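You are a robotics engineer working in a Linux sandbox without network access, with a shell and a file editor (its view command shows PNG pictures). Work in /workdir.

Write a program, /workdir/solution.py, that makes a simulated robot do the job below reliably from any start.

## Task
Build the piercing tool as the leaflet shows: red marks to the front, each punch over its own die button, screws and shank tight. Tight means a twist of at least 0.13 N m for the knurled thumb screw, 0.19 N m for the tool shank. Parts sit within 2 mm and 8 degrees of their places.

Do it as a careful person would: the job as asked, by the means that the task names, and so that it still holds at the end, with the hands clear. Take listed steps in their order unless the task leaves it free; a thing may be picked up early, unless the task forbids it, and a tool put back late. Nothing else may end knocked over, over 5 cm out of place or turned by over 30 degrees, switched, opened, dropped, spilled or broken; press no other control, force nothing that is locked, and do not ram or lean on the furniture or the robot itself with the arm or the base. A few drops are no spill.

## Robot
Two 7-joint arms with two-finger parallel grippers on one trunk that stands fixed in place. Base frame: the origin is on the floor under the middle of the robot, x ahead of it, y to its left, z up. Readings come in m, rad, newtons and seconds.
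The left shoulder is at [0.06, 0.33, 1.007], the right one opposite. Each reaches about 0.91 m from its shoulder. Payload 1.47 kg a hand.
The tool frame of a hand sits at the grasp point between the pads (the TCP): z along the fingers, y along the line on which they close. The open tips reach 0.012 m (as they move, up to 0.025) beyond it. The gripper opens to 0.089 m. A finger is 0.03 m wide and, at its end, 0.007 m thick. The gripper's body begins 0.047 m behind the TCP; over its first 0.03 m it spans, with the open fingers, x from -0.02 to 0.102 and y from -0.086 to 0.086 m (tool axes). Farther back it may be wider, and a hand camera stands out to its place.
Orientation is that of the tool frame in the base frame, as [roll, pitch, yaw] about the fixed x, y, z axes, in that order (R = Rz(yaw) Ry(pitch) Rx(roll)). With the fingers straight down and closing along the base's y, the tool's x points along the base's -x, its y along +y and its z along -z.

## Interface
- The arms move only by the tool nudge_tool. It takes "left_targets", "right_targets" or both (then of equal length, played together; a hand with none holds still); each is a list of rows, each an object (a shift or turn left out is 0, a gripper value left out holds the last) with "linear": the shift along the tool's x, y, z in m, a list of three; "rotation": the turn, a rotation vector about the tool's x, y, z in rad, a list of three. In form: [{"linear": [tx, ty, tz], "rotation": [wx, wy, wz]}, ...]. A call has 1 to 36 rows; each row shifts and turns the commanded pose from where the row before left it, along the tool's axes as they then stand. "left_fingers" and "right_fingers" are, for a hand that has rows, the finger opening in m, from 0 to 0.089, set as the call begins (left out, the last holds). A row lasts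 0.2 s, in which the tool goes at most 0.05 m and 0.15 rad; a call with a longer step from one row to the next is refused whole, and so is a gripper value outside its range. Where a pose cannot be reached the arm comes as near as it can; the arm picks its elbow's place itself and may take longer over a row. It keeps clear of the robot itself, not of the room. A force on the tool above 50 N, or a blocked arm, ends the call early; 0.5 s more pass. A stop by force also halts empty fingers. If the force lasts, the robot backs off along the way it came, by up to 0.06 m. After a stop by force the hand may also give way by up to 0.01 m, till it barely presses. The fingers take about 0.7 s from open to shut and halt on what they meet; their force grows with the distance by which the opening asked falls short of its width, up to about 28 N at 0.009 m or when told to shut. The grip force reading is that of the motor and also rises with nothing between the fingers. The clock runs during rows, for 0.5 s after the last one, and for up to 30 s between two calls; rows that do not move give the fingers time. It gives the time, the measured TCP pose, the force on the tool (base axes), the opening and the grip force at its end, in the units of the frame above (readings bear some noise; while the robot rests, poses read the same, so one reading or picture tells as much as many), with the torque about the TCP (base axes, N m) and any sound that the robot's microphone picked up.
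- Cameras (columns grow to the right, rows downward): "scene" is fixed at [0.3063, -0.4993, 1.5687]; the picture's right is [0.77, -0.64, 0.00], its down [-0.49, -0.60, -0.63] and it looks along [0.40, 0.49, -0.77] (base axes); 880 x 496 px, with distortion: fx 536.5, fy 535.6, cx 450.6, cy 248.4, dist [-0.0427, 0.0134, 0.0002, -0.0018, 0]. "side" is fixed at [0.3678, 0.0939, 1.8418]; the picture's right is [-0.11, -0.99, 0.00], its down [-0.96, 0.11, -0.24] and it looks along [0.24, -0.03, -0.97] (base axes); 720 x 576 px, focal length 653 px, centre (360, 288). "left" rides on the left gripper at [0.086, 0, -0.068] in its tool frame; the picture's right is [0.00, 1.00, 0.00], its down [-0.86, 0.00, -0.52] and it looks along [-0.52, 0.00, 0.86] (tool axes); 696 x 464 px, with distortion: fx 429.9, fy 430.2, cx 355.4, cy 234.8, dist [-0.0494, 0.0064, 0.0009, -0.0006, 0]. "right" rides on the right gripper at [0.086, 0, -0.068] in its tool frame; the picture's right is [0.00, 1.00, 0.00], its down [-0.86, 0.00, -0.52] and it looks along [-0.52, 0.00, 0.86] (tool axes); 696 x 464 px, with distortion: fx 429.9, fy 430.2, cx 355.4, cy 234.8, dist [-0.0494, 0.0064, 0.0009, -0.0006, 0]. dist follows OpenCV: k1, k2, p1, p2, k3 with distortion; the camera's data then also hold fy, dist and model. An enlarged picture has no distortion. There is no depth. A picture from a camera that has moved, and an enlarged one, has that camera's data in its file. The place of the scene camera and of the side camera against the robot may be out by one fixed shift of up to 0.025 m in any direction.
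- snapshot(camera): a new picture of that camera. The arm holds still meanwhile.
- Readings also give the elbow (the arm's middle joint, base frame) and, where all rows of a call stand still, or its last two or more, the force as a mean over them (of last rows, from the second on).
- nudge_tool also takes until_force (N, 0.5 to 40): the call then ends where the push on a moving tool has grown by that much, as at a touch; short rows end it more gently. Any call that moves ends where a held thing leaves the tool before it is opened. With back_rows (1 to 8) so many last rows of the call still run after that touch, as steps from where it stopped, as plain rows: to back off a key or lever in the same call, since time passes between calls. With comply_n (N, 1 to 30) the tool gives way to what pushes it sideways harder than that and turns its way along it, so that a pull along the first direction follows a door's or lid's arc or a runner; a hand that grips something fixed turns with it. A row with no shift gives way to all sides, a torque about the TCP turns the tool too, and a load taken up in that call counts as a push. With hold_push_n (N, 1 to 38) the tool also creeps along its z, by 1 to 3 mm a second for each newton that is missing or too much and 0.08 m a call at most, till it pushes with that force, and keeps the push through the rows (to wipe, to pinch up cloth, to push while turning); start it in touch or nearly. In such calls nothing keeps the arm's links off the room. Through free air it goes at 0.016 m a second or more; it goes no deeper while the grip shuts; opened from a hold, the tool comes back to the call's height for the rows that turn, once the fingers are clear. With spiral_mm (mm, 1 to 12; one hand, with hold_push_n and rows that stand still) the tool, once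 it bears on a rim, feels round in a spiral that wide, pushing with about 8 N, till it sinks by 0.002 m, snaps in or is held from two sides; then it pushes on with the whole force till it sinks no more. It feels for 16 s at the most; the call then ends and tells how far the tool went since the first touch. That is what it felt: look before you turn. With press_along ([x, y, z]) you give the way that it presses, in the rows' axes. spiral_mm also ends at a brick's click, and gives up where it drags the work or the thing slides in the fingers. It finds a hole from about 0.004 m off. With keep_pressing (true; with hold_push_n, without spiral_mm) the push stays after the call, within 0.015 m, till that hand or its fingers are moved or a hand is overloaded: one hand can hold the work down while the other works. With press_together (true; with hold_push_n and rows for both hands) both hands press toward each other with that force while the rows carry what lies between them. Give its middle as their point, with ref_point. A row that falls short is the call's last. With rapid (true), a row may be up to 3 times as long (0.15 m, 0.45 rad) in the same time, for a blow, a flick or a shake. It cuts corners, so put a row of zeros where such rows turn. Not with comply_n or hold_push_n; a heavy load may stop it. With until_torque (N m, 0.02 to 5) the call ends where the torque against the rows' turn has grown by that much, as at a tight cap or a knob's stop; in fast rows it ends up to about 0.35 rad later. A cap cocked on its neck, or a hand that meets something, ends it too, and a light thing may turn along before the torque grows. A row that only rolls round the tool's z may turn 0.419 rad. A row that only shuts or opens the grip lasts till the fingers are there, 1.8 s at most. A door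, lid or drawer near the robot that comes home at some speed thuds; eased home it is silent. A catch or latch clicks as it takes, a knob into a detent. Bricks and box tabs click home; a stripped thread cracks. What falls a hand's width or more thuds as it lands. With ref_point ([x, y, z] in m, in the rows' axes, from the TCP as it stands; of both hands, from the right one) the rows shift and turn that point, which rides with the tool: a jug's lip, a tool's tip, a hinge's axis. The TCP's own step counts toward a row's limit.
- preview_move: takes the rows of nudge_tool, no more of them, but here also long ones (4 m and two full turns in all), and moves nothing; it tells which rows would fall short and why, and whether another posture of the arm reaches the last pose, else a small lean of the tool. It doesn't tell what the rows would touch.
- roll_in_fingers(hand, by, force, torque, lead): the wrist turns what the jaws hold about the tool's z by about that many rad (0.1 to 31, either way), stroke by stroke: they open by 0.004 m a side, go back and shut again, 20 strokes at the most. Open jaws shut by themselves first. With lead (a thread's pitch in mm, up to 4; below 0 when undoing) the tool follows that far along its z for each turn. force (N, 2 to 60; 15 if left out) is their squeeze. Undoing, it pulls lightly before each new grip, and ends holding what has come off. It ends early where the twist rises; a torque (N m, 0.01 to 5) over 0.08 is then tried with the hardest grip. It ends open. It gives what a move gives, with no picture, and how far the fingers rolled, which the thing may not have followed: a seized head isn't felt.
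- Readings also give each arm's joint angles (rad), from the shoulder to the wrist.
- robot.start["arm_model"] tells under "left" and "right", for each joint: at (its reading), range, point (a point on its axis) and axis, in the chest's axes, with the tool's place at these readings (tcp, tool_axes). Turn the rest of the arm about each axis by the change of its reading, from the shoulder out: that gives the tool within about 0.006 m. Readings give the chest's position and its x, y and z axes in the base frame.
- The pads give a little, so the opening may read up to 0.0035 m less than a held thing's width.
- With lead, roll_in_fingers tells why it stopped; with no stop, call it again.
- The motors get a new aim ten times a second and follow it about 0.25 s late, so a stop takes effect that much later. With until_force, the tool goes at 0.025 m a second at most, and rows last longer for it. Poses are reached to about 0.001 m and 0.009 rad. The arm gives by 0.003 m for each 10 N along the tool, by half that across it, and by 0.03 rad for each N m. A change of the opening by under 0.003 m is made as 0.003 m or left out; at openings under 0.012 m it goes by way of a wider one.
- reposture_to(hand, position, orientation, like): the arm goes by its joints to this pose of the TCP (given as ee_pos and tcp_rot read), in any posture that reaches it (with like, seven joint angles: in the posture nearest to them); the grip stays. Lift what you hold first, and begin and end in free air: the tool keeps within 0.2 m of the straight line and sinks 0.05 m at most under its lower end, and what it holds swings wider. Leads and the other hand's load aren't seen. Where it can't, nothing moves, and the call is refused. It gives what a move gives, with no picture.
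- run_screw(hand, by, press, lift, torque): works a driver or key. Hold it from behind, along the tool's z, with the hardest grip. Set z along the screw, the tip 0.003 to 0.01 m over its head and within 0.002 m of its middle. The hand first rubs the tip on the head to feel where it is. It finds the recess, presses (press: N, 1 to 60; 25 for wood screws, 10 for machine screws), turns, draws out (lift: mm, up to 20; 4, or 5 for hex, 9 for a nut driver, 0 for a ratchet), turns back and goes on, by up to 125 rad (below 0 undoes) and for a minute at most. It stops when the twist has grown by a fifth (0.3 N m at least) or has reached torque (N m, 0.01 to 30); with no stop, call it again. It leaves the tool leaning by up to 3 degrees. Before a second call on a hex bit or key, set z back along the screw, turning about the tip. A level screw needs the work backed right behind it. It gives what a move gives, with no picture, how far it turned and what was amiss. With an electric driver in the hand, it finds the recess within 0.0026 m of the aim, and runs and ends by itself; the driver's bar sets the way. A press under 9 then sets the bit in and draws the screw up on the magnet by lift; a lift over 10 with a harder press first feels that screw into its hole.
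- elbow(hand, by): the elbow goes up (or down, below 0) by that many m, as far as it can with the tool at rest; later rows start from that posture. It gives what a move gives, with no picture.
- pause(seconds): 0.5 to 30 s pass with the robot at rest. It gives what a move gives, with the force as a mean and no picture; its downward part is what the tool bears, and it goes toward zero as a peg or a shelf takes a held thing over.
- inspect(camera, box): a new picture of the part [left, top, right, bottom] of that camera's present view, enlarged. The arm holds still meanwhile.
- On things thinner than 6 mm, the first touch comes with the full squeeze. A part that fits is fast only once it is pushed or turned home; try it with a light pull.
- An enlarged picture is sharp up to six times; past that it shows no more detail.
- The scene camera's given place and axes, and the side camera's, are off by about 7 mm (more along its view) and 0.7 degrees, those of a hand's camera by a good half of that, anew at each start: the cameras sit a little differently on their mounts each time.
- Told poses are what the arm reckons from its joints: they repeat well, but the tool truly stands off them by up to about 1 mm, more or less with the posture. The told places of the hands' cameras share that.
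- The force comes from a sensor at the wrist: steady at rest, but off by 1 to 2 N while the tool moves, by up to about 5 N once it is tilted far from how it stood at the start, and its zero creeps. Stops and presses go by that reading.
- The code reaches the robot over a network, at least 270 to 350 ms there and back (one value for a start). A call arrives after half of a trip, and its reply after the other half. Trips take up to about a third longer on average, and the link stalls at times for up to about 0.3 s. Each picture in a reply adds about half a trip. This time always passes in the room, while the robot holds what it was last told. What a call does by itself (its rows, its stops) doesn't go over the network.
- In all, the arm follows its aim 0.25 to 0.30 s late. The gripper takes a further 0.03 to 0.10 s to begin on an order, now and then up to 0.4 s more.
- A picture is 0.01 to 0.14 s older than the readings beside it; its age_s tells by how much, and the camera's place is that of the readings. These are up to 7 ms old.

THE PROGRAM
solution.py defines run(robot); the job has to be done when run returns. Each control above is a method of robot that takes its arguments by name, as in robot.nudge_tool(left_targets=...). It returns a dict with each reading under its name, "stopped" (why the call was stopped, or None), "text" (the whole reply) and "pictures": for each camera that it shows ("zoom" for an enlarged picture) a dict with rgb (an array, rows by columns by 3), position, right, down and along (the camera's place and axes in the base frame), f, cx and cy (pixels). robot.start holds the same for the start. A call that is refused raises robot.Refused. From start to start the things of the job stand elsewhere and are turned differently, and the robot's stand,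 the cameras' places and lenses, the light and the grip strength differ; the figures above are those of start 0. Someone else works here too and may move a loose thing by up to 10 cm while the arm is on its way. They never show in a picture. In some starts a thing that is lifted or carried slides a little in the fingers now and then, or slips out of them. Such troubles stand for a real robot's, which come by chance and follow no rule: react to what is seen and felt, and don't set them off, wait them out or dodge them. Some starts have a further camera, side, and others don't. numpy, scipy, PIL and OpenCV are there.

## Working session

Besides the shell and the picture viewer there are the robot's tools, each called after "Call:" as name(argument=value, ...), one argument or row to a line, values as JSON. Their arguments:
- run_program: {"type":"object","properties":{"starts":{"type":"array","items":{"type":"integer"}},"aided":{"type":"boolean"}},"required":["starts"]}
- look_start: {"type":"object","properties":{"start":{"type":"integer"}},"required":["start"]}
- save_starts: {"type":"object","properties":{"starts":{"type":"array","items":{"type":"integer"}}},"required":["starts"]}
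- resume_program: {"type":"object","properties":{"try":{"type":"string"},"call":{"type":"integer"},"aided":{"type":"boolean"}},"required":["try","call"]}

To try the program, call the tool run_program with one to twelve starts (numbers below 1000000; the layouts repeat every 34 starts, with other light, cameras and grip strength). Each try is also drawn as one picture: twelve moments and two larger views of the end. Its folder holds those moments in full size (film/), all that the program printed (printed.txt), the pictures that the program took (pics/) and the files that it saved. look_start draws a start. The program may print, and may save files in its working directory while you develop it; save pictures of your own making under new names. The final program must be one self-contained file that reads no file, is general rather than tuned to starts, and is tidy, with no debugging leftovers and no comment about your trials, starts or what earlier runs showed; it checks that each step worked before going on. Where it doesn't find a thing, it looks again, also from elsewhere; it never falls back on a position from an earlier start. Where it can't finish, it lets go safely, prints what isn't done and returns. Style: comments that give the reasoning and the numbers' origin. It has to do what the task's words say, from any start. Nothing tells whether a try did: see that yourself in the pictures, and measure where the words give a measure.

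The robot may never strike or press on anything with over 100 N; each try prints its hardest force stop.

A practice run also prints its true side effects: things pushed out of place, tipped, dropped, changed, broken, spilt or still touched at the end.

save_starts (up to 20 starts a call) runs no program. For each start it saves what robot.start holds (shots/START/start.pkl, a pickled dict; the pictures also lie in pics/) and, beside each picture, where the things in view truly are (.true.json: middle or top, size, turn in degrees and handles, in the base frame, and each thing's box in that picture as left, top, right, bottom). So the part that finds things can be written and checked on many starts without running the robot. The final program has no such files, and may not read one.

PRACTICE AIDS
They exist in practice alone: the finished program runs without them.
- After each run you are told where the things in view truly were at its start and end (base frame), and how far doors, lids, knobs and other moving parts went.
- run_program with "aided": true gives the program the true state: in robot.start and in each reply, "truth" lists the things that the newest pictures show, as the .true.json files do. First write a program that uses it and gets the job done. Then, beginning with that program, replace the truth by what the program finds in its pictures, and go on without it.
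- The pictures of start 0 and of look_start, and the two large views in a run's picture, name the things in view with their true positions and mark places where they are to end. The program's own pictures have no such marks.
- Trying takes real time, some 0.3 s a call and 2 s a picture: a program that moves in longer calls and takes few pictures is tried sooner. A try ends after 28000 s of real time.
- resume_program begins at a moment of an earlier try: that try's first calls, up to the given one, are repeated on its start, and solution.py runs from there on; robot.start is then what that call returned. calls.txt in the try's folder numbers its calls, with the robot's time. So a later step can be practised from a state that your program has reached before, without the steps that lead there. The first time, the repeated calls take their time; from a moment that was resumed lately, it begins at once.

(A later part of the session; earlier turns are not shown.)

```bash
cd /workdir && cat src/h_job.py
```

```text
# ---------------------------------------------------------------- the job
# Spots on the table (m, ahead and left of the base) from whose pictures each arm maps its side.
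MAP_SPOTS = {'left': [(-0.07, 0.35), (0.11, 0.35), (0.13, 0.07), (-0.08, 0.07)],
             'right': [(-0.07, -0.27), (0.11, -0.23), (0, -0.05)]}


def centred(in_hand, shape):
    """A part's pose in the hand once the pads have closed: between them, and upright to their line."""
    up, middle = in_hand[:3, 2], carry(in_hand, shape.middle)
    in_hand = turned_about(in_hand, middle, np.cross(up, unit(up * [1, 0, 1])))
    return shifted(in_hand, -EY * in_hand[1, 3])


class Job:
    def __init__(self, robot):
        self.robot, self.scene = robot, Scene()
        self.arms = self.right, self.left = Arm(robot, 'right'), Arm(robot, 'left')
        # arm: the one at work. held: the part that it holds, and in_hand: that part's pose in its tool frame.
        self.arm, self.held, self.in_hand = self.right, None, None
        # How much has gone wrong with the present part.
        self.troubles = 0

    # ---- getting about

    def hand_and_load(self, *gaps, slide=0.0):
        points = [hand_points(*gaps)]
        if self.held:
            points += [carry(self.in_hand, self.held.shape.skin - EZ * share * slide) for share in (0, 1)]
        return np.vstack(points)

    def travel(self, arm, goal, fingers=None):
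        """Take a hand, and what it holds, over everything to a safe height above goal."""
        other = self.right if arm is self.left else self.left
        parking = goal is arm.park
        if not other.parked and not parking:
            self.travel(other, other.park)
        # There is room under a load for it to slide down in the fingers.
        points = self.hand_and_load(arm.gap, fingers or arm.gap, slide=SLIDE)
        skyline, self.arm = self.scene.skyline(self.held), arm
        rise = max(0, skyline.rise(goal, points, 12) + 12 * MM)
        goal = shifted(goal, EZ * rise)
        arm.tidy()
        path = arm.route(goal, skyline, points, rise)
        if path is None:
            # Sort the arm's posture out where there is room to swing, and set out from there.
            note('no route', arm.joints, fs(goal))
            roomy = pose([0.55, 0.22 * arm.side, 1.02], arm.aim[:3, :3])
            if not arm.parked:
                arm.follow(arm.route(roomy, skyline, points) or arm.path_over(roomy, skyline, points))
            arm.straighten()
            path = arm.route(goal, skyline, points, rise)
            if path is None:
                raise Trouble(f'the {arm.name} hand has no way to get there')
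        arm.parked = False
        # A small error in the aim's turn grows with the way, so a second move may be needed.
        if not arm.follow(path, fingers=fingers) and apart(arm.tool, goal)[0] > (20 if parking else 2) * MM:
            arm.move(goal)
        if arm.stopped or apart(arm.tool, goal)[0] > (20 if parking else 4) * MM:
            raise Trouble(f'the {arm.name} hand did not get where it should ({arm.stopped})')
        arm.parked = parking

    def withdraw(self, arm, clear_of):
        """Draw an empty hand up along its pads, that far, and on till it is above everything."""
        clear = shifted(arm.aim, rising(arm.tool) * clear_of)
        high = shifted(clear, EZ * max(0, self.scene.skyline().rise(clear, hand_points(OPEN), 12) + 5 * MM))
        arm.follow(arm.path(arm.aim, clear, 0.5) + arm.path(clear, high) + [high])

    def view_from(self, arm, target, distance, swing=0, lean=31):
        """Point an empty hand's camera at target, or as near to it as the fence and the reach allow."""
        target = np.minimum(target, [np.inf, arm.fence - BULGE - 5 * MM, np.inf])
        for lean in range(lean, 80, 3):
            goal = arm.viewpoint(target, distance, swing * DEG, lean * DEG)
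            if arm.spare_reach(goal) > 20 * MM:
                break
        self.travel(arm, goal, OPEN)

    # ---- taking stock

    def overlook(self, arm, spot):
        target = np.r_[spot, self.scene.table]
        self.view_from(arm, target, 0.38, -arm.bearing(target) / DEG, 38 if spot[0] > 0.75 else 31)
        view = arm.look()
        shift_to_pads(view)
        return view

    def survey(self):
        """Map the table with both hand cameras, and find out on the way just how these are mounted."""
        scene, views, bases = self.scene, [], []
        for arm in self.arms:
            arm.straighten()
        # The base comes first, for it tells where the table lies.
        if not any(scene.find_base([self.overlook(self.right, (0.7, y))]) for y in (0.03, 0.17, -0.11, 0.1, -0.25)):
            raise Trouble('the base was not found')
        for arm in self.arms:
            arm.fence = scene.base.frame[1, 3] + FENCE
            wide, close = [self.overlook(arm, scene.base.frame[:2, 3] + spot) for spot in MAP_SPOTS[arm.name]], []
            for x, y, swing, lean in ((60, 0, 35, 31), (0, 25, 0, 55), (-60, 0, -30, 31), (0, -35, 0, 12)):
                target = carry(scene.base.frame, np.array([x * arm.side, y, 0]) * MM)
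                self.view_from(arm, target, 0.27, swing * arm.side, lean)
                close.append(arm.look())
            arm.trim(wide + close)
            scene.base.frame = calibrate(close + wide[-1:], scene.base.frame)
            views += wide
            bases.append(scene.base.frame)
        scene.base.frame = changed(bases[0], difference(*bases) / 2)
        for arm, base in zip(self.arms, bases):
            arm.offsets['base'] = inverse(scene.base.frame) @ base
        scene.table = scene.base.frame[2, 3] - BASE_HEIGHT * MM
        scene.find_plates(views, [part for part in scene.parts if part.is_plate])
        scene.find_tray(views)
        scene.find_fixtures(views)

    def nearer_arm(self, spot):
        return min(self.arms, key=lambda arm: np.linalg.norm(spot[:2] - arm.shoulder[:2]) - 0.04 * (arm is self.arm))

    def find(self, part):
        """Look for a part: first where it was last known to be, then farther and farther from there."""
        scene, best = self.scene, Match(0.4, None)
        last = (scene.base if part.frame is None else part).middle[:2]
        spots = scene.base.frame[:2, 3] + (MAP_SPOTS['left'] + MAP_SPOTS['right'] + [(-0.12, 0.42), (-0.12, -0.42)])
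        for count, spot in enumerate([last] + sorted(spots, key=lambda spot: np.linalg.norm(spot - last))):
            for suspect in self.scan(part, spot):
                with suppress(Trouble):
                    best = max(best, self.make_sure(part, suspect), key=lambda match: match.score)
                if best.score > 0.65:
                    break
            # The longer the search, the less is asked of a find.
            if best.frame is not None and best.score > 0.55 - 0.03 * count:
                break
        if best.frame is None:
            part.frame = None
            raise Trouble('it was not found')
        frame = best.frame if part.is_plate else scene.settled(part, best.frame)
        note('found', round(best.score, 2), fs(frame))
        part.on_tray = part.on_tray and part.frame is not None and apart(frame, part.frame)[0] < 4 * MM
        part.fallen |= tilt_of(frame) > 30 * DEG
        part.frame = frame

    def scan(self, part, spot):
        """Look down on a spot, and enlarge what may be the part. Returns the two likeliest poses at the most."""
        scene, arm, closer = self.scene, self.nearer_arm(spot), []
        self.view_from(arm, np.r_[spot, scene.table], 0.33)
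        view = arm.look()
        note('wide', spot, view=view)
        if part.on_tray:
            scene.find_tray([view])
        for suspect in islice(scene.suspects(view, part), 6):
            zoom = arm.look(carry(suspect, part.shape.hull), 25 * MM)
            closer.append(scene.identify([zoom], part, suspect))
            note('suspect', round(closer[-1][0], 2), fs(closer[-1][1]), view=zoom, shape=part.shape, frame=closer[-1][1], hidden=scene.screens(part))
            if closer[-1].score > 0.78:
                break
        return [frame for score, frame in sorted(closer, key=lambda match: -match.score)[:2] if score > 0.42]

    def make_sure(self, part, suspect):
        """Look at a suspect closely from three places, to tell which way up and round it lies."""
        middle, views = carry(suspect, part.shape.middle), []
        arm = self.nearer_arm(middle)
        for aside, lean in ((-0.06, 31), (0.06, 31), (0, 55)):
            self.view_from(arm, middle + aside * EY, 0.25 if part.is_plate else 0.2, 0, lean)
            views.append(arm.look(carry(suspect, part.shape.hull), 18 * MM))
        match = self.scene.identify(views, part, suspect)
        for view in views: note('sure', round(match.score, 2), fs(match.frame), view=view, shape=part.shape, frame=match.frame, hidden=self.scene.screens(part))
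        return match

    # ---- taking a part

    def rise_over(self, part, tool, gap):
        """How far a hand must rise from that pose to be well clear of the part."""
        top = carry(part.frame, part.shape.hull)[:, 2].max()
        return max(top - carry(tool, hand_points(gap))[:, 2].min(), 0) + 12 * MM

    def sight(self, part, arm, slack):
        """Measure a part that should be where it was last seen, to within slack."""
        hidden = self.scene.screens(part)
        view = arm.look(carry(part.frame, part.shape.hull), 12 * MM)
        doubt = (3 * MM,) * 3 + (2 * DEG,) * 3 if part.is_plate else (
            3 * MM, 3 * MM, 0.7 * MM, 0.3 * DEG, 0.3 * DEG, 2 * DEG)
        doubt = spread_about(part.frame, part.shape.middle, doubt)
        frame = fit([view], part.shape, part.frame, SEARCH[2:] + (0.2,), doubt, hidden).frame
        score = likeness([view], part.shape, frame, hidden, 0.1)
        note('seen', ds(part.frame, frame), round(score, 2), view=view, shape=part.shape, frame=frame, hidden=hidden)
        # A part in plain view scores 0.7 to 0.9. After a search it is known to be there, however it is lit.
        if score < (0.25 if self.troubles else 0.45) or apart(part.frame, frame)[0] > slack:
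            raise Trouble('it is not where it was')
        part.frame = frame

    def reach_for(self, part, arm, tool, gap):
        """Bring the open hand to that pose in the part's frame, with two looks on the way down."""
        self.travel(arm, part.frame @ tool, OPEN)
        self.sight(part, arm, 8 * MM)
        goal = part.frame @ tool
        rise = rising(goal) * self.rise_over(part, goal, gap)
        arm.set_fingers(gap)
        arm.move(shifted(goal, rise), 0.6)
        self.sight(part, arm, 5 * MM)
        goal = part.frame @ tool
        near = shifted(goal, 0.8 * rise)
        if arm.follow([near] + arm.path(near, goal) + [goal], until_force=8) and apart(arm.tool, goal)[0] > 3 * MM:
            raise Trouble('something is in the way of the fingers')
        note('down', ds(goal, arm.tool), arm.force, arm.stopped and arm.stopped[:20])

    def take(self, part, plan):
        arm, askew = plan.arm, isinstance(plan, Fetch)
        # What lies is taken with the tips right down on the ground, which the plan clears by about 1 mm.
        sink = part.frame[2, :3] * 1.2 * MM * (tilt_of(part.frame) > 30 * DEG)
        self.reach_for(part, arm, shifted(plan.tool, -sink), plan.width + 2 * ROOM)
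        in_hand = inverse(arm.tool) @ part.frame
        arm.set_fingers(0)
        note('shut', arm.force, arm.gap)
        if not (3 * MM < arm.gap < plan.width + 6 * MM if askew else abs(arm.gap - plan.width) < 2.5 * MM):
            part.ghosts += [part.middle] * (arm.gap < 3 * MM)
            raise Trouble('the fingers did not close on it as they should')
        arm.load, self.held, part.on_tray = arm.gap, part, False
        self.in_hand = in_hand if askew else centred(in_hand, part.shape)
        if arm.lift(25 * MM, until_force=25):
            raise Trouble('it is caught on something')

    def let_go(self, arm, frame, gap):
        """Open the fingers to that gap, leaving the part at frame, and draw the hand up."""
        part = self.held
        arm.load, self.held, part.frame = None, None, frame
        # Openings under 12 mm would go by way of a wider one.
        arm.set_fingers(max(gap, 13 * MM))
        self.withdraw(arm, self.rise_over(part, arm.tool, gap))

    def measure_held(self, arm, view):
        """Find the held part in a picture. It may have slid down between the pads, or swung about them."""
        part, hidden = self.held, self.scene.screens(self.held)
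        was = view.tool @ self.in_hand
        pinch = carry(view.tool, EZ * (tip_reach(arm.gap) - 4 * MM))
        doubt = spread_in(self.in_hand, (1 * MM, 0.5 * MM, 1 * MM, 0.3 * DEG, 2 * DEG, 0.5 * DEG))

        def merit(found):
            """A change has to show plainly, all the more if it is not straight down."""
            shift = carry(found.frame, part.shape.middle) - carry(was, part.shape.middle)
            changed_ = np.linalg.norm(shift) > 1.7 * MM or apart(was, found.frame)[1] > 3 * DEG
            return found.support - 0.07 * changed_ - min(40 * np.hypot(*shift[:2]), 0.1)
        starts = [(slide, 0, SEARCH[4:]) for slide in np.arange(0, SLIDE + 3 * MM, 3 * MM)]
        starts += product((0, 6 * MM, 12 * MM), np.array([0, -7, 7, -15, 15]) * DEG, [SEARCH[1:]])
        found = max((fit([view], part.shape, shifted(turned_about(was, pinch, swing * view.tool[:3, 1]), -EZ * slide),
                         blurs + (0.2,), doubt, hidden) for slide, swing, blurs in starts), key=merit)
        note('held', ds(was, found.frame), round(found.support, 2), view=view, shape=part.shape, frame=found.frame, hidden=hidden)
        if found.support < 0.3:
            raise Trouble('it cannot be made out between the fingers')
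        part.frame, self.in_hand = found.frame, inverse(view.tool) @ found.frame

    # ---- moving it to a better place

    def set_down(self, part, plan):
        arm, place = plan.arm, plan.place.frame
        self.travel(arm, place @ inverse(self.in_hand))
        if not isinstance(plan, Fetch):
            with suppress(Trouble):
                self.measure_held(arm, arm.look(carry(arm.tool @ self.in_hand, part.shape.hull), 25 * MM))
        goal = place @ inverse(self.in_hand)
        arm.move(shifted(goal, EZ * 30 * MM), 0.6)
        end = plan.drop if plan.drop > 0.5 * MM else -5 * MM
        heights = [*np.arange(26, 8, -4) * MM, *np.arange(8 * MM, end, -MM), end, end]
        arm.follow([shifted(goal, EZ * height) for height in heights], until_force=10)
        rest = arm.tool @ self.in_hand
        note('set down', ds(place, rest), arm.force, arm.stopped and arm.stopped[:20])
        self.let_go(arm, shifted(rest, EZ * (place[2, 3] - rest[2, 3])), plan.width + 2 * ROOM)
        if rest[2, 3] > place[2, 3] + plan.drop + 4 * MM:
            raise Trouble('it came to rest on something')
        if part.fallen:
            self.find(part)

    def push(self, part, plan):
        arm = plan.arm
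        self.reach_for(part, arm, plan.tool, 0)
        path = [shifted(arm.aim, shift) for shift in plan.way[1:]]
        arm.follow(path + path[-1:], until_force=25)
        note('pushed', arm.force, arm.stopped)
        part.frame = plan.end
        # Back off before rising, so that the tips do not lift its edge.
        arm.move(shifted(arm.aim, 3 * MM * unit(plan.way[-2] - plan.way[-1])), until_force=10)
        self.withdraw(arm, 30 * MM)
        self.find(part)

    # ---- putting it in

    def line_up(self, part, plan):
        """Measure the held part and its guide in one picture; returns where its place then is."""
        arm, (goal, guide, entry, _) = plan.arm, plan.place
        mouth = carry(shifted(goal, EZ * entry), part.shape.hull * [1, 1, 0])
        view = arm.look(np.vstack([carry(arm.tool @ self.in_hand, part.shape.hull), mouth]),
                        (50 if part.is_plate else 22) * MM)
        self.measure_held(arm, view)
        if np.any(apart(self.in_hand, inverse(plan.tool)) > (4 * MM, 5 * DEG)):
            raise Trouble('it has moved in the fingers')
        # What this picture does not tell is left as the arm has seen it before.
        doubt = (1 * MM, 1 * MM, 0.5 * MM, 1e-4, 1e-4, 0.3 * DEG)
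        found = fit([view], guide.shape, guide.frame @ arm.offsets.setdefault(guide.name, pose()),
                    SEARCH[3:] + (0.2,), doubt, self.scene.solids(guide))
        if found.support > 0.4:
            arm.offsets[guide.name] = inverse(guide.frame) @ found.frame
        note('guide', ds(guide.frame, found.frame), round(found.support, 2), view=view, shape=guide.shape, frame=found.frame, hidden=self.scene.solids(guide))
        return guide.frame @ arm.offsets[guide.name] @ inverse(guide.frame) @ goal

    def insert(self, part, plan):
        arm, entry, relief = plan.arm, plan.place.entry, self.scene.relief(part)

        def height():
            return (arm.tool @ self.in_hand)[2, 3] - goal[2, 3]

        def hover(offset=pose()):
            tool = shifted(goal @ offset, EZ * (entry + 3 * MM)) @ inverse(self.in_hand)
            arm.settle(tool, carry(self.in_hand, part.leading), 0.3 * MM,
                       lambda aside: relief.rise(aside, self.hand_and_load(arm.gap), 2) < 0)
        self.travel(arm, shifted(plan.place.frame, EZ * entry) @ inverse(self.in_hand))
        goal = self.line_up(part, plan)
        arm.move(shifted(goal, EZ * (entry + 10 * MM)) @ inverse(self.in_hand), 0.6)
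        # The chamfers catch within about 1 mm. If two measured tries fail, try in a ring round
        # the spot; a profile that has fallen is tried a little turned, too.
        offsets = [at_mm(yaw=yaw * DEG) for yaw in (6, -6, 12, -12, 18, -18) if part.fallen and part.turns < ROUND]
        offsets += [pose(turn(bearing * DEG * EZ) @ EX * 1.4 * MM) for bearing in range(0, 360, 60)]
        for offset in [None, None] + offsets:
            if offset is None:
                hover()
                goal = self.line_up(part, plan)
                miss = carry(arm.tool @ self.in_hand, part.leading) - carry(goal, part.leading)
                note('miss', ds(goal, arm.tool @ self.in_hand))
                if np.hypot(*miss[:, :2].T).max() > 0.45 * MM:
                    hover()
            else:
                hover(offset)
            # Slowly where it may meet something: at the mouth and at the bottom.
            end, heights = plan.drop if plan.drop > 0.5 * MM else -2 * MM, [height()]
            while heights[-1] > end:
                slow = heights[-1] > entry - 3 * MM or heights[-1] < end + 6 * MM
                heights.append(max(end, heights[-1] - (1.3 if slow else 4) * MM))
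            arm.follow([shifted(arm.aim, EZ * (h - heights[0])) for h in heights[1:] + [end]], until_force=12)
            note('went to', ds(goal, arm.tool @ self.in_hand), arm.force, arm.stopped and arm.stopped[:20])
            if height() < max(plan.drop + 2 * MM, entry - 8 * MM):
                break
            arm.lift(entry + 3 * MM - height())
        else:
            raise Trouble('it does not go in')
        self.let_go(arm, goal, arm.load + 2 * RELEASE)

    def locate(self, part, arm, heights=(0,)):
        """Where a picture shows a part that should be at its frame, or at one of these heights above it."""
        hidden = self.scene.screens(part)
        view = arm.look(carry(part.frame, part.shape.hull), 15 * MM + max(heights) / 3)
        doubt = (0.7 * MM, 0.7 * MM, 2 * MM, 0.3 * DEG, 0.3 * DEG, DEG)
        fits = [fit([view], part.shape, shifted(part.frame, EZ * height), SEARCH[3:] + (0.2,), doubt, hidden)
                for height in heights]
        # A picture from above tells heights poorly, so another than the expected one has to show plainly.
        frame = turned_to_lines(view, part.shape, max(fits, key=lambda found: found.support + 0.1 * (found is fits[0])).frame)
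        score = likeness([view], part.shape, frame, hidden, 0.1)
        note('placed', ds(part.frame, frame), round(score, 2), [round(f.support, 2) for f in fits[:5]], view=view, shape=part.shape, frame=frame, hidden=hidden)
        if score < 0.4 or np.hypot(*(frame - part.frame)[:2, 3]) > 2.5 * MM:
            raise Trouble('it is not seen in its seat')
        return frame

    def check_seated(self, part, arm):
        if self.locate(part, arm, np.arange(0, part.entry, 4 * MM))[2, 3] > part.frame[2, 3] + 2.5 * MM:
            raise Trouble('it has not gone right down')

    def square_up(self, part):
        """Feel that a button is right down, and turn it back under the fingertips if it spun as it dropped.

        Its flat leaves it about 10 degrees of play each way, which is more than the job allows.
        """
        arm, tool = Planner(self.arms, self.scene, part).touch()
        down = False
        for _ in range(7):
            self.travel(arm, part.frame @ tool, 25 * MM)
            seen = self.locate(part, arm)
            error = wrap(yaw_of(seen) - yaw_of(part.frame))
            if down and abs(error) < 3.5 * DEG:
                return
            middle = pose([*seen[:2, 3], part.frame[2, 3]], part.frame[:3, :3])
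            arm.move(middle @ at_mm(z=14) @ tool, fingers=0)
            # The last 4 mm press with about 4 N. The button follows two thirds of the turn.
            arm.follow([middle @ at_mm(z=z) @ tool for z in (10, 6, 3, 0, -2, -4, -4)]
                       + [middle @ at_mm(z=-4, yaw=-share * error) @ tool for share in (0.4, 0.8, 1.2, 1.5, 1.5)])
            down = abs((arm.tool @ inverse(tool) - middle)[2, 3]) < 2 * MM
            note('pressed', error / DEG, ds(middle, arm.tool @ inverse(tool)), arm.force)
            arm.lift(20 * MM)
        raise Trouble('it does not sit square in its seat')

    def tighten(self, part):
        """Run a threaded part down in strokes, till the wrist feels more than the twist asked for."""
        seat = shifted(self.scene.seat_of(part).frame, -EZ * part.thread)
        stroke = Planner(self.arms, self.scene, part).stroke(seat)
        arm, gap, firm = stroke.arm, stroke.width + 2 * ROOM, 0
        note('strokes', stroke.cost, arm.name, stroke.angle / DEG, np.arcsin(stroke.tool[2, 0]) / DEG, stroke.tool[:3, 3] * 1e3)
        part.frame = pose(part.frame[:3, 3], seat[:3, :3])
        self.reach_for(part, arm, stroke.tool, gap)

        def swing(start, end, pace=1.0):
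            """Poses between two angles, clockwise from the start of a stroke."""
            angles = start + (end - start) * np.r_[eased(abs(end - start) / 0.145 / pace), 1]
            return [pose(part.frame[:3, 3], turn(-angle * EZ) @ seat[:3, :3]) @ stroke.tool for angle in angles]
        # The threads are about five turns long.
        for count in range(int(8 * 2 * np.pi / stroke.angle)):
            arm.set_fingers(0)
            if abs(arm.gap - stroke.width) > 2.5 * MM:
                raise Trouble('the fingers did not close on it as they should')
            if firm == 2:
                # A stop by torque swings the hand back, so the last stroke has none, and lets go while it turns.
                arm.follow(swing(0, 0.85 * LAST_STROKE, 0.6))
                note('last stroke', arm.force, arm.torque)
                arm.follow(swing(0.85 * LAST_STROKE, LAST_STROKE, 0.3), fingers=gap)
                return self.withdraw(arm, self.rise_over(part, arm.tool, gap))
            stop = arm.follow(swing(0, stroke.angle), until_torque=1.08 * part.twist)
            angle = np.pi / 2 - wrap(yaw_of(arm.tool @ inverse(seat @ stroke.tool)) + np.pi / 2)
            # The pull that ends on letting go shows where the axis truly is: the arm gives 0.15 mm for each newton.
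            pull = arm.force
            arm.set_fingers(gap)
            note('stroke %d turned %.0f' % (count, angle / DEG), pull - arm.force, part.frame[:3, 3] * 1e3, stop and stop[:50])
            part.frame = shifted(part.frame, (pull - arm.force) * [0.07 * MM, 0.07 * MM, 0])
            arm.follow(swing(angle, 0))
            if stop or count % 3 == 2:
                with suppress(Trouble):
                    part.frame[2, 3] = max(self.locate(part, arm)[2, 3], seat[2, 3])
                arm.follow(swing(0, 0))
            # It is tight if it is right down and two strokes in a row have met the twist.
            firm = firm + 1 if 'torque' in (stop or '') and part.frame[2, 3] < seat[2, 3] + 2.5 * MM else 0
        raise Trouble('it does not get tight')

    # ---- the whole

    def plan(self, part, regrip=False):
        held = self.held and Grip(inverse(self.in_hand), self.arm.load, np.zeros(ROUND))
        return Planner(self.arms, self.scene, part, held).next_move(regrip)

    def advance(self, part):
        """Make the next move with a part."""
        if not part.seated:
            # A grip that has failed twice is changed.
            plan = self.plan(part, regrip=self.troubles % 3 == 2)
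            note(part.name, desc(plan, part))
            if isinstance(plan, Push):
                return self.push(part, plan)
            if not self.held:
                self.take(part, plan)
            if plan.place.guide is None:
                return self.set_down(part, plan)
            self.insert(part, plan)
            if plan.place.guide.name != part.guide:
                return
            if not part.shape.lines:
                self.check_seated(part, plan.arm)
            part.seated = True
        if part.shape.lines:
            self.square_up(part)
        if part.twist:
            self.tighten(part)
        part.done = True

    def take_stock(self, part):
        """After trouble: see whether the part is still in the hand, and else where it is."""
        arm = self.arm
        if self.held:
            part.frame, arm.load = arm.tool @ self.in_hand, None
            arm.set_fingers(0)
            if arm.gap > 5 * MM:
                arm.load = arm.gap
                return
            self.held = None
        if not arm.parked:
            arm.set_fingers(max(arm.gap + 2 * RELEASE, 13 * MM))
            self.withdraw(arm, 30 * MM)
        self.find(part)
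        part.seated = self.scene.is_seated(part)
        if part.seated:
            seat = self.scene.seat_of(part).frame
            part.frame = shifted(seat, EZ * np.clip(part.frame[2, 3] - seat[2, 3], -part.thread, 0))

    def fit_part(self, part):
        self.troubles, unsure = 0, part.frame is None
        for _ in range(16):
            try:
                if unsure:
                    self.take_stock(part)
                unsure = False
                self.advance(part)
            except (Trouble, self.robot.Refused) as trouble:
                print(f'{part.name}: {trouble}')
                note('TROUBLE', part.name, trouble)
                self.troubles, unsure = self.troubles + 1, True
            if part.done or self.troubles > 7:
                break
        return part.done

    def stand_clear(self):
        """Put down what is still held and take the hands away."""
        if self.held:
            with suppress(Trouble, self.robot.Refused):
                plan = self.plan(self.held, regrip=True)
                (self.insert if plan.place.guide else self.set_down)(self.held, plan)
        with suppress(Trouble, self.robot.Refused):
            self.travel(self.arm, self.arm.park)


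def run(robot):
    job = Job(robot)
    try:
        job.survey()
        # Each step rests on those before it, so the first that fails ends the work.
        all(job.fit_part(part) for part in job.scene.parts)
    except (Trouble, robot.Refused) as trouble:
        print(f'Stopped: {trouble}')
    job.stand_clear()
    undone = [part.name for part in job.scene.parts if not part.done]
    print('Not done: ' + ', '.join(undone) if undone else 'The piercing tool is built.')
```

```bash
cd /workdir && sed -n 125,217p src/b_parts.py; sed -n 1,35p src/c_vision.py; cat dev/h.py dev/p.py dev/e16.py dev/e5.py dev/build.sh dev/state.sh
```

```text
    """A board with two rails, on which plates wait."""
    rails = [box((x - 4, x + 4), (-rail_length / 2, rail_length / 2), (6, 18)) for x in (-rail_x, rail_x)]
    return Shape([box((-length / 2, length / 2), (-width / 2, width / 2), (0, 6))] + rails,
                 [(chamfered(length, width, 4), 6)]
                 + [(chamfered(8, rail_length, 0.1, x), 18) for x in (-rail_x, rail_x)], hue=WARM)


BASE = Shape(
    [box((-100, 100), (-50, 50), (-BASE_HEIGHT, 0)), box((-122, 122), (-12, 12), (-BASE_HEIGHT, -6))]
    + [post(14, (0, PILLAR_HEIGHT), x) for x in PILLARS],
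    [(outline, 0) for outline in [chamfered(200, 100, 8)] + fixing_holes(8.2, 6.7)]
    + [(circle(10.2, x), PILLAR_HEIGHT) for x in PILLARS], mark=(-47, -47.5, 0))
PACKING = plate(116, 56, 6, 2, fixing_holes(8.8, 7.1) + [circle(13.5, x) for x in STATIONS.values()])
DIE = plate(116, 56, 13, 2, fixing_holes() + [flatted(18.7, 7.3, x) for x in STATIONS.values()])
STRIPPER = plate(116, 56, 12, 2, fixing_holes() + [profile(k, 0.75, x) for k, x in STATIONS.items()],
                 hue=WARM)
HOLDER = plate(190, 46, 12, 6,
               [circle(14.5, x) for x in PILLARS] + [profile(k, 0.3, x) for k, x in STATIONS.items()],
               solids=[post(10, (12, 34))], loops=[(circle(9), 34)])
BACKING = plate(190, 36, 8, 6, [circle(15.3, x) for x in PILLARS] + [circle(11.4)], marked=False)
RACK = stand(116, 336, 39, 326)
STAND = stand(120, 60, 41, 46)

DOWEL = Shape([post(8, (2, 45)), post(6, (0, 47))], [(circle(6), 47), (circle(8), 45), (circle(6), 0)],
              [(circle(8), 2, 45)])
SCREW = Shape([post(19.3, (36, 52)), post(6, (0, 36))], [(circle(19.3), 52)],
              [(circle(19.3), 36, 52), (circle(6), 1.5, 36)], hue=BLACK)
SPRING = Shape([post(25.6, (0, 56))], [(circle(25.6), 53.5), (circle(16), 53.5)], [(circle(25.6), 2.5, 53.5)],
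               hue=WARM, grain=[ribbed(25.6, range(5, 55, 5), False)])
# Its lower end is knurled and has the threaded hole.
SHANK = Shape([post(25, (0, 38.5)), post(21, (38.5, 42))], [(circle(21), 42), (circle(10), 0)],
              [(circle(25), 0, 11), (circle(25), 11, 38.5)], grain=[ribbed(25, range(2, 11, 2), True)])
COLOURS = dict(zip(STATIONS, (GREY, WARM, BLUE, BLACK)))
# A button's lower end is stepped.
BUTTONS = {kind: Shape([post(17.4, (1.5, 13), y=0.3), post(14, (0, 13))],
                       [(flatted(17.8, 6.9), 13), (profile(kind, 0.5), 13),
                        (flatted(16.2, 6.1), 0), (profile(kind, 0.7), 0)], [(flatted(18, 7), 1.5, 13)],
                       hue=hue, lines=[[(-4.8, -6.3), (4.8, -6.3)]] + straight_sides(profile(kind, 0.6)))
           for kind, hue in COLOURS.items()}
PUNCHES = {kind: Shape([post(15.9, (44, 51.2)), post(6, (0, 44)), post(14.4, (51.2, 52))],
                       [(circle(14.4), 52), (circle(15.9), 51.2)],
                       [(circle(15.9), 44, 51.2), (profile(kind, 0), 1.5, 44)], hue=hue)
           for kind, hue in COLOURS.items()}

# Where the small parts wait on the tray; the long ones stand 18 mm deep in holes.
COLUMNS = [-75, -25, 25, 75]
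TRAY_PLACES = {
    **{f'{kind} die button': (x, -110, 0) for kind, x in zip(STATIONS, COLUMNS)},
    **{f'{kind} punch': (x, -50, -18) for kind, x in zip(STATIONS, COLUMNS)},
    'left dowel pin': (-75, 5, -18), 'right dowel pin': (-25, 5, -18),
    'left thumb screw': (25, 5, -18), 'right thumb screw': (75, 5, -18),
    'left die spring': (-75, 65, 0), 'right die spring': (-17, 65, 0), 'tool shank': (40, 65, 0)}
TRAY = Shape([box((-100, 100), (-140, 140), (-TRAY_HEIGHT, 0))], [(chamfered(200, 280, 4), 0)])
# The leaflet is known by its foot; it leans back by 29 degrees.
LEAFLET = Shape([box((-225, 225), (0, 100), (0, 310)).moved(pose(axes=turn(-29 * DEG * EX)))],
                [(np.array([[-213, 0], [213, 0]]), 0)])
LEAFLET.face = np.linspace([-0.213, 0.008, 0], [0.213, 0.008, 0], 40)


# ---------------------------------------------------------------- the hand
OPEN = 0.089


def tip_reach(gap):
    """How far the fingertips are beyond the TCP: they swing on links of 55 mm."""
    return (np.sqrt(55 ** 2 - (gap / MM / 2 - 9) ** 2) - 30) * MM


def finger_solids(gap):
    """The fingers and their links in the tool's frame, as the other hand's camera shows them."""
    inner, tip = gap / MM / 2, tip_reach(gap) / MM
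    elbow = 59 + 0.38 * (gap / MM - 18) - inner
    pieces = [(15.2, (-0.2, 3), (-42, 0.3)), (16.3, (2, 7), (-42, -1)), (10, (7, 14), (-42, -4)),
              (9, (14, 20), (-45, -22)), (15, (2, 18), (-65, -37)), (8, (14, 32), (-68, -45)),
              (8, (30, elbow), (-90, -55))]
    return [box((-x, x), side * np.add(y, inner), np.add(z, tip)) for x, y, z in pieces for side in (-1, 1)]


# The two edges of each open pad that the hand camera sees against the room, in a
# frame between the pads with y toward the tips.
PADS = Shape([box((-15, 15), (-19, 19), (z, 1.06 * z)) for z in (-44.45, 44.45)],
             [(np.array(edge), z) for z in (-44.45, 44.45) for edge in ([[-15, 2], [-15, 16]], [[-12, 19], [12, 19]])])
PADS_ON_TOOL = pose(EZ * (tip_reach(OPEN) - 19 * MM), turn(EX * np.pi / 2))
# The gripper's body, its plug, the camera and the wrist, whose knuckle may stand to any side.
HAND_BODY = [box((-23, 31), (-53, 53), (-75, -44)), box((-38, 38), (-53, 53), (-150, -75)),
             box((-59, -30), (-19, 19), (-118, -76)), box((68, 106), (-15, 15), (-110, -60)),
             post(100, (-200, -150)), post(240, (-295, -200))]
BODY_POINTS = np.vstack([solid.surface(22 * MM if solid.round else 11 * MM) for solid in HAND_BODY])


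def hand_points(*gaps):
    """Points all over the hand, closer together than the thinnest obstacle, with the fingers at each gap."""
    return np.vstack([BODY_POINTS] + [solid.surface(7 * MM) for gap in gaps for solid in finger_solids(gap)])


# ---------------------------------------------------------------- vision
# How far a first guess may be off, along (m) and about (rad) the thing's own axes.
FREE = (0.03, 0.03, 0.03, 0.5, 0.5, 0.5)
LEVEL = (0.03, 0.03, 0.03, 1e-4, 1e-4, 0.5)
# Widths of the search for edges (mm), round by round, from a rough and from a good guess.
SEARCH = (3, 3, 2, 2, 1.4, 1, 0.7, 0.5, 0.35, 0.3, 0.3)
REFINE = (1, 0.7, 0.5, 0.35, 0.25, 0.2, 0.2)


class View:
    """One picture with the camera that took it."""

    def __init__(self, picture, tool, mount, gap):
        self.tool, self.mount, self.gap = tool, mount, gap
        self.fingers = [solid.moved(tool) for solid in finger_solids(gap)]
        self.focal = np.array([picture['f'], picture.get('fy', picture['f'])])
        self.centre = np.array([picture['cx'], picture['cy']]) - 0.5
        self.lens = picture.get('dist', [0] * 5)
        self.rgb = picture['rgb'].astype(np.float32)
        # Edges are judged on a log scale, so that shade and exposure matter little;
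        # the offset keeps the grain of dark areas down.
        self.tone = np.log(cv2.GaussianBlur(self.rgb, (0, 0), 0.8) + 25)

    @property
    def camera(self):
        return self.tool @ self.mount

    def project(self, points):
        local = carry(inverse(self.camera), points)
        x, y = np.moveaxis(local[..., :2] / np.maximum(local[..., 2:], 1e-3), -1, 0)
        k1, k2, p1, p2, k3 = self.lens
        r2 = np.minimum(x * x + y * y, 2)
        scale = 1 + r2 * (k1 + r2 * (k2 + r2 * k3))


# ---- development harness
import pickle,time,base64,zlib,traceback
np.set_printoptions(precision=2,suppress=True,linewidth=200)
def fs(f): return 'None' if f is None else '%s yaw %.2f tilt %.2f'%(np.round(f[:3,3]*1e3,1),yaw_of(f)/DEG,tilt_of(f)/DEG)
def ds(a,b):
    d=difference(a,b); return '%s %s'%(np.round(d[:3]*1e3,2),np.round(d[3:]/DEG,2))
def desc(c,part):
    if c is None: return 'none'
    g=c.tool; take=part.frame@g; push=isinstance(c,Push); goal=c.end if push else c.place.frame; put=shifted(take,c.way[-1]) if push else goal@g; w=0 if push else c.width
    return ('FETCH ' if isinstance(c,Fetch) else '')+'%s %.1f %s az%.0f l%.0f at %s w%.0f d%.1f spare %.0f %.0f tw %.0f %.0f to %s y%.0f'%('PUSH' if push else '',c.cost,c.arm.name[0],np.arctan2(g[0,1],-g[1,1])/DEG,np.arcsin(np.clip(g[2,0],-1,1))/DEG,np.round((g@[0,0,tip_reach(w),1])[:3]*1e3).astype(int),w*1e3,0 if push else c.drop*1e3,c.arm.spare_reach(take)*1e3,c.arm.spare_reach(put)*1e3,c.arm.twist(take)/DEG,c.arm.twist(put)/DEG,np.round(goal[:3,3]*1e3).astype(int),wrap(yaw_of(goal)/DEG+90,360))
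class Proxy:
    def __init__(s,robot,n=0): s.r=robot; s.n=n; s.start=robot.start; s.Refused=robot.Refused; s.last=robot.start; s.truth={}
    def __getattr__(s,k):
        f=getattr(s.r,k)
        def call(**kw):
            s.n+=1; r=f(**kw); s.last=r
            h=kw.get('hand') or ('left' if 'left_targets' in kw else 'right' if 'right_targets' in kw else None)
            if h:
                t=' | '.join(l for l in r['text'].split('\n') if not l.startswith(('left_','right_','time','chest','truth')) and 'joints allow' not in l)[:260]
                print(s.n,r['time'],k[:5],h[0],len(kw.get(h+'_targets',[])),{a:b for a,b in kw.items() if not a.endswith('targets') and a not in('position','orientation','like','hand')},np.round(np.array(r[h+'_ee_pos'])*1e3,1),np.array(r[h+'_joint angles']),'F',np.array(r[h+'_wrist_force']),'T',np.array(r[h+'_ft_torque']),'gap',r[h+'_finger_gap'],t,file=TRACE,flush=True)
            for t in r.get('truth') or []: s.truth[t['name']]=t
            return r
        return call
DEV={}; TRACE=open('trace.txt','w')
LOG=open('log.txt','w')
def note(*a,view=None,shape=None,frame=None,hidden=()):
    r=DEV['r']; print(r.n,*a,file=LOG,flush=True)
    if view is not None:
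        im=view.rgb[...,::-1].astype(np.uint8).copy()
        if shape is not None:
            pts,ac,f,w,_=measure_edges(view,shape,frame,0.3*MM,list(hidden)+view.fingers)
            for p,ww in zip(view.project(pts),w):
                cv2.circle(im,(int(p[0]*16),int(p[1]*16)),16,(0,int(255*min(1,ww*2)),int(255*max(0,1-ww*2))),-1,cv2.LINE_AA,4)
        cv2.putText(im,'%d %s'%(r.n,a[0]),(4,18),0,0.6,(0,255,255),2)
        cv2.imwrite('n%04d_%s.jpg'%(r.n,a[0].split()[0]),im)
def snapshot_state(job):
    st={'things':{n:{k:v for k,v in vars(t).items() if k not in ('shape','grips','side_grips','thread','name','seat','guide','entry','drop','turns','twist','leading','stands','rests','reversible','lies')} for n,t in job.scene.things.items()},
        'scene':{k:v for k,v in vars(job.scene).items() if k not in('things','parts','base')},
        'arms':[{k:v for k,v in vars(a).items() if k not in('robot','wide_view')} for a in job.arms],
        'pics':[{'f':a.wide_view.focal[0],'fy':a.wide_view.focal[1],'cx':a.wide_view.centre[0]+.5,'cy':a.wide_view.centre[1]+.5,'dist':a.wide_view.lens} for a in job.arms],
        'job':{k:v for k,v in vars(job).items() if k not in('robot','scene','arms','left','right','held','arm') and not callable(v)},'arm':job.arm.name,
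        'held':job.held and job.held.name,'n':job.robot.n}
    pickle.dump(st,open('state_%04d.pkl'%job.robot.n,'wb'))
def make_job(robot):
    if 'STATE' not in globals():
        DEV['r']=Proxy(robot); return Job(DEV['r'])
    st=pickle.loads(zlib.decompress(base64.b64decode(STATE))); r=DEV['r']=Proxy(robot,st['n'])
    job=Job.__new__(Job); job.robot=r; job.scene=Scene(); vars(job.scene).update(st['scene']); vars(job).update(st['job'])
    for n,d in st['things'].items(): vars(job.scene.things[n]).update({k:v for k,v in d.items() if k not in ("rests","stands")})
    job.arms=[]
    for d,p in zip(st['arms'],st['pics']):
        a=Arm.__new__(Arm); a.bias=np.zeros(6); a.load=None; a.offsets={}; vars(a).update(d); a.robot=r; p['rgb']=np.zeros((a.size[1],a.size[0],3)); a.wide_view=View(p,a.tool,a.mount,a.gap); job.arms.append(a)
    job.arms.sort(key=lambda a:a.side); job.right,job.left=job.arms
    for a in job.arms:
        if 'fence' not in vars(a): a.fence=0.55
    job.arm=job.left if st.get('arm')=='left' else job.right; job.troubles=0; job.held=job.scene.things.get(st['held']); return job
_look=globals().get("_look",Arm.look)
VIEWS=[]
def look(self,*a,**k):
    v=_look(self,*a,**k)
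    VIEWS.append(dict(n=self.robot.n,arm=self.name,tool=v.tool,mount=self.mount.copy(),told=self.told_mount,gap=v.gap,in_hand=DEV['job'].in_hand if 'job' in DEV else None,held=DEV['job'].held and DEV['job'].held.name,focal=v.focal,centre=v.centre,lens=v.lens,
        things={n:None if t.frame is None else t.frame.copy() for n,t in DEV['job'].scene.things.items()} if 'job' in DEV else None))
    return v
Arm.look=look
def guarded(body):
    def run(robot):
        job=DEV['job']=make_job(robot)
        try: body(job)
        except Exception: note(traceback.format_exc()); print(traceback.format_exc()[-600:])
        pickle.dump(VIEWS,open('views.pkl','wb')); note('END')
    return run
CHAOS={'arm':False,'rng':np.random.default_rng(1)}
_follow=globals().get("_follow",Arm.follow)
def follow(self,poses,fingers=None,**o):
    if CHAOS['arm'] and self.load and len(poses)>4 and not o and CHAOS['rng'].random()<(0.8 if len(poses)>11 else 1):
        CHAOS['arm']=False; k=int(CHAOS['rng'].integers(1,len(poses)-2)); load=self.load
        _follow(self,poses[:k]); self.load=None
        _follow(self,poses[k:k+2],fingers=max(load+8*MM,0.013)); note('DROP at',k,len(poses),fs(self.tool))
        self.load=load; return _follow(self,[self.aim],fingers=0)
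    return _follow(self,poses,fingers,**o)
Arm.follow=follow
def truth_note(job,name):
    t=job.robot.truth.get(name.replace('left ','').replace('right ','')) or job.robot.truth.get(name)
    note('truth',name,t and (t['centre'],t['yaw'],t['tilt']))
_find=globals().get("_find",Job.find)
def find(self,part):
    try: _find(self,part)
    finally:
        key=part.name.replace('left ','').replace('right ','')
        note('  truth',[(np.round(np.array(t['centre'])*1e3,1).tolist(),t['yaw'],t['tilt']) for n,t in self.robot.truth.items() if key in n],'mid',None if part.frame is None else np.round(part.middle*1e3,1),None if part.frame is None else part.frame[:3,2])
Job.find=find
SEED=0; MAXFAIL=2; LAST='right thumb screw'; DROP=lambda p: not p.is_plate
@guarded
def run(job):
    sc=job.scene
    if sc.base.frame is None: job.survey()
    for p in sc.parts: p.stands=p.is_plate or TRAY_PLACES[p.name][2]==0
    CHAOS['rng']=np.random.default_rng(int(sc.things['tray'].frame[0,3]*1e5)+SEED); fails=0
    job.tighten=lambda part:None
    plan0=job.plan
    def plan(part,regrip=False):
        try: return plan0(part,regrip)
        except Trouble:
            job.troubles+=4; raise
    job.plan=plan
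    for part in sc.parts:
        if part.done: continue
        snapshot_state(job); CHAOS['arm']=DROP(part) and part.on_tray or DROP(part) and part.is_plate
        ok=job.fit_part(part); CHAOS['arm']=False; note('RESULT',part.name,ok,job.troubles)
        if not ok:
            fails+=1; part.done=True
            if job.held: job.held=None; job.arm.load=None; job.arm.set_fingers(OPEN)
            if fails>=MAXFAIL or part.is_plate or 'spring' in part.name: break
        if part.name==LAST: break
    snapshot_state(job); job.stand_clear()
@guarded
def run(job):
    if job.scene.base.frame is None:
        job.survey()
        for th in job.scene.things.values():
            if th.name not in TRAY_PLACES: note(th.name,fs(th.frame))
        for a in job.arms: note(a.name,ds(a.told_mount,a.mount))
    for part in job.scene.parts:
        if part.done: continue
        snapshot_state(job)
        if not job.fit_part(part): break
    snapshot_state(job); job.stand_clear(); print('undone',[p.name for p in job.scene.parts if not p.done][:2])
#!/bin/bash
# usage: build.sh [extra files]; concatenates the sources into solution.py
cd /workdir; cat src/[a-z]_*.py "$@" > solution.py; python3 -m py_compile solution.py && rm -rf __pycache__; date
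#!/bin/bash
# usage: state.sh RUN N  -> dev/st.py
cd /workdir; python3 -c "
import sys,zlib,base64
print('STATE=',base64.b64encode(zlib.compress(open('$1/state_%04d.pkl'%$2,'rb').read())))" > dev/st.py
```

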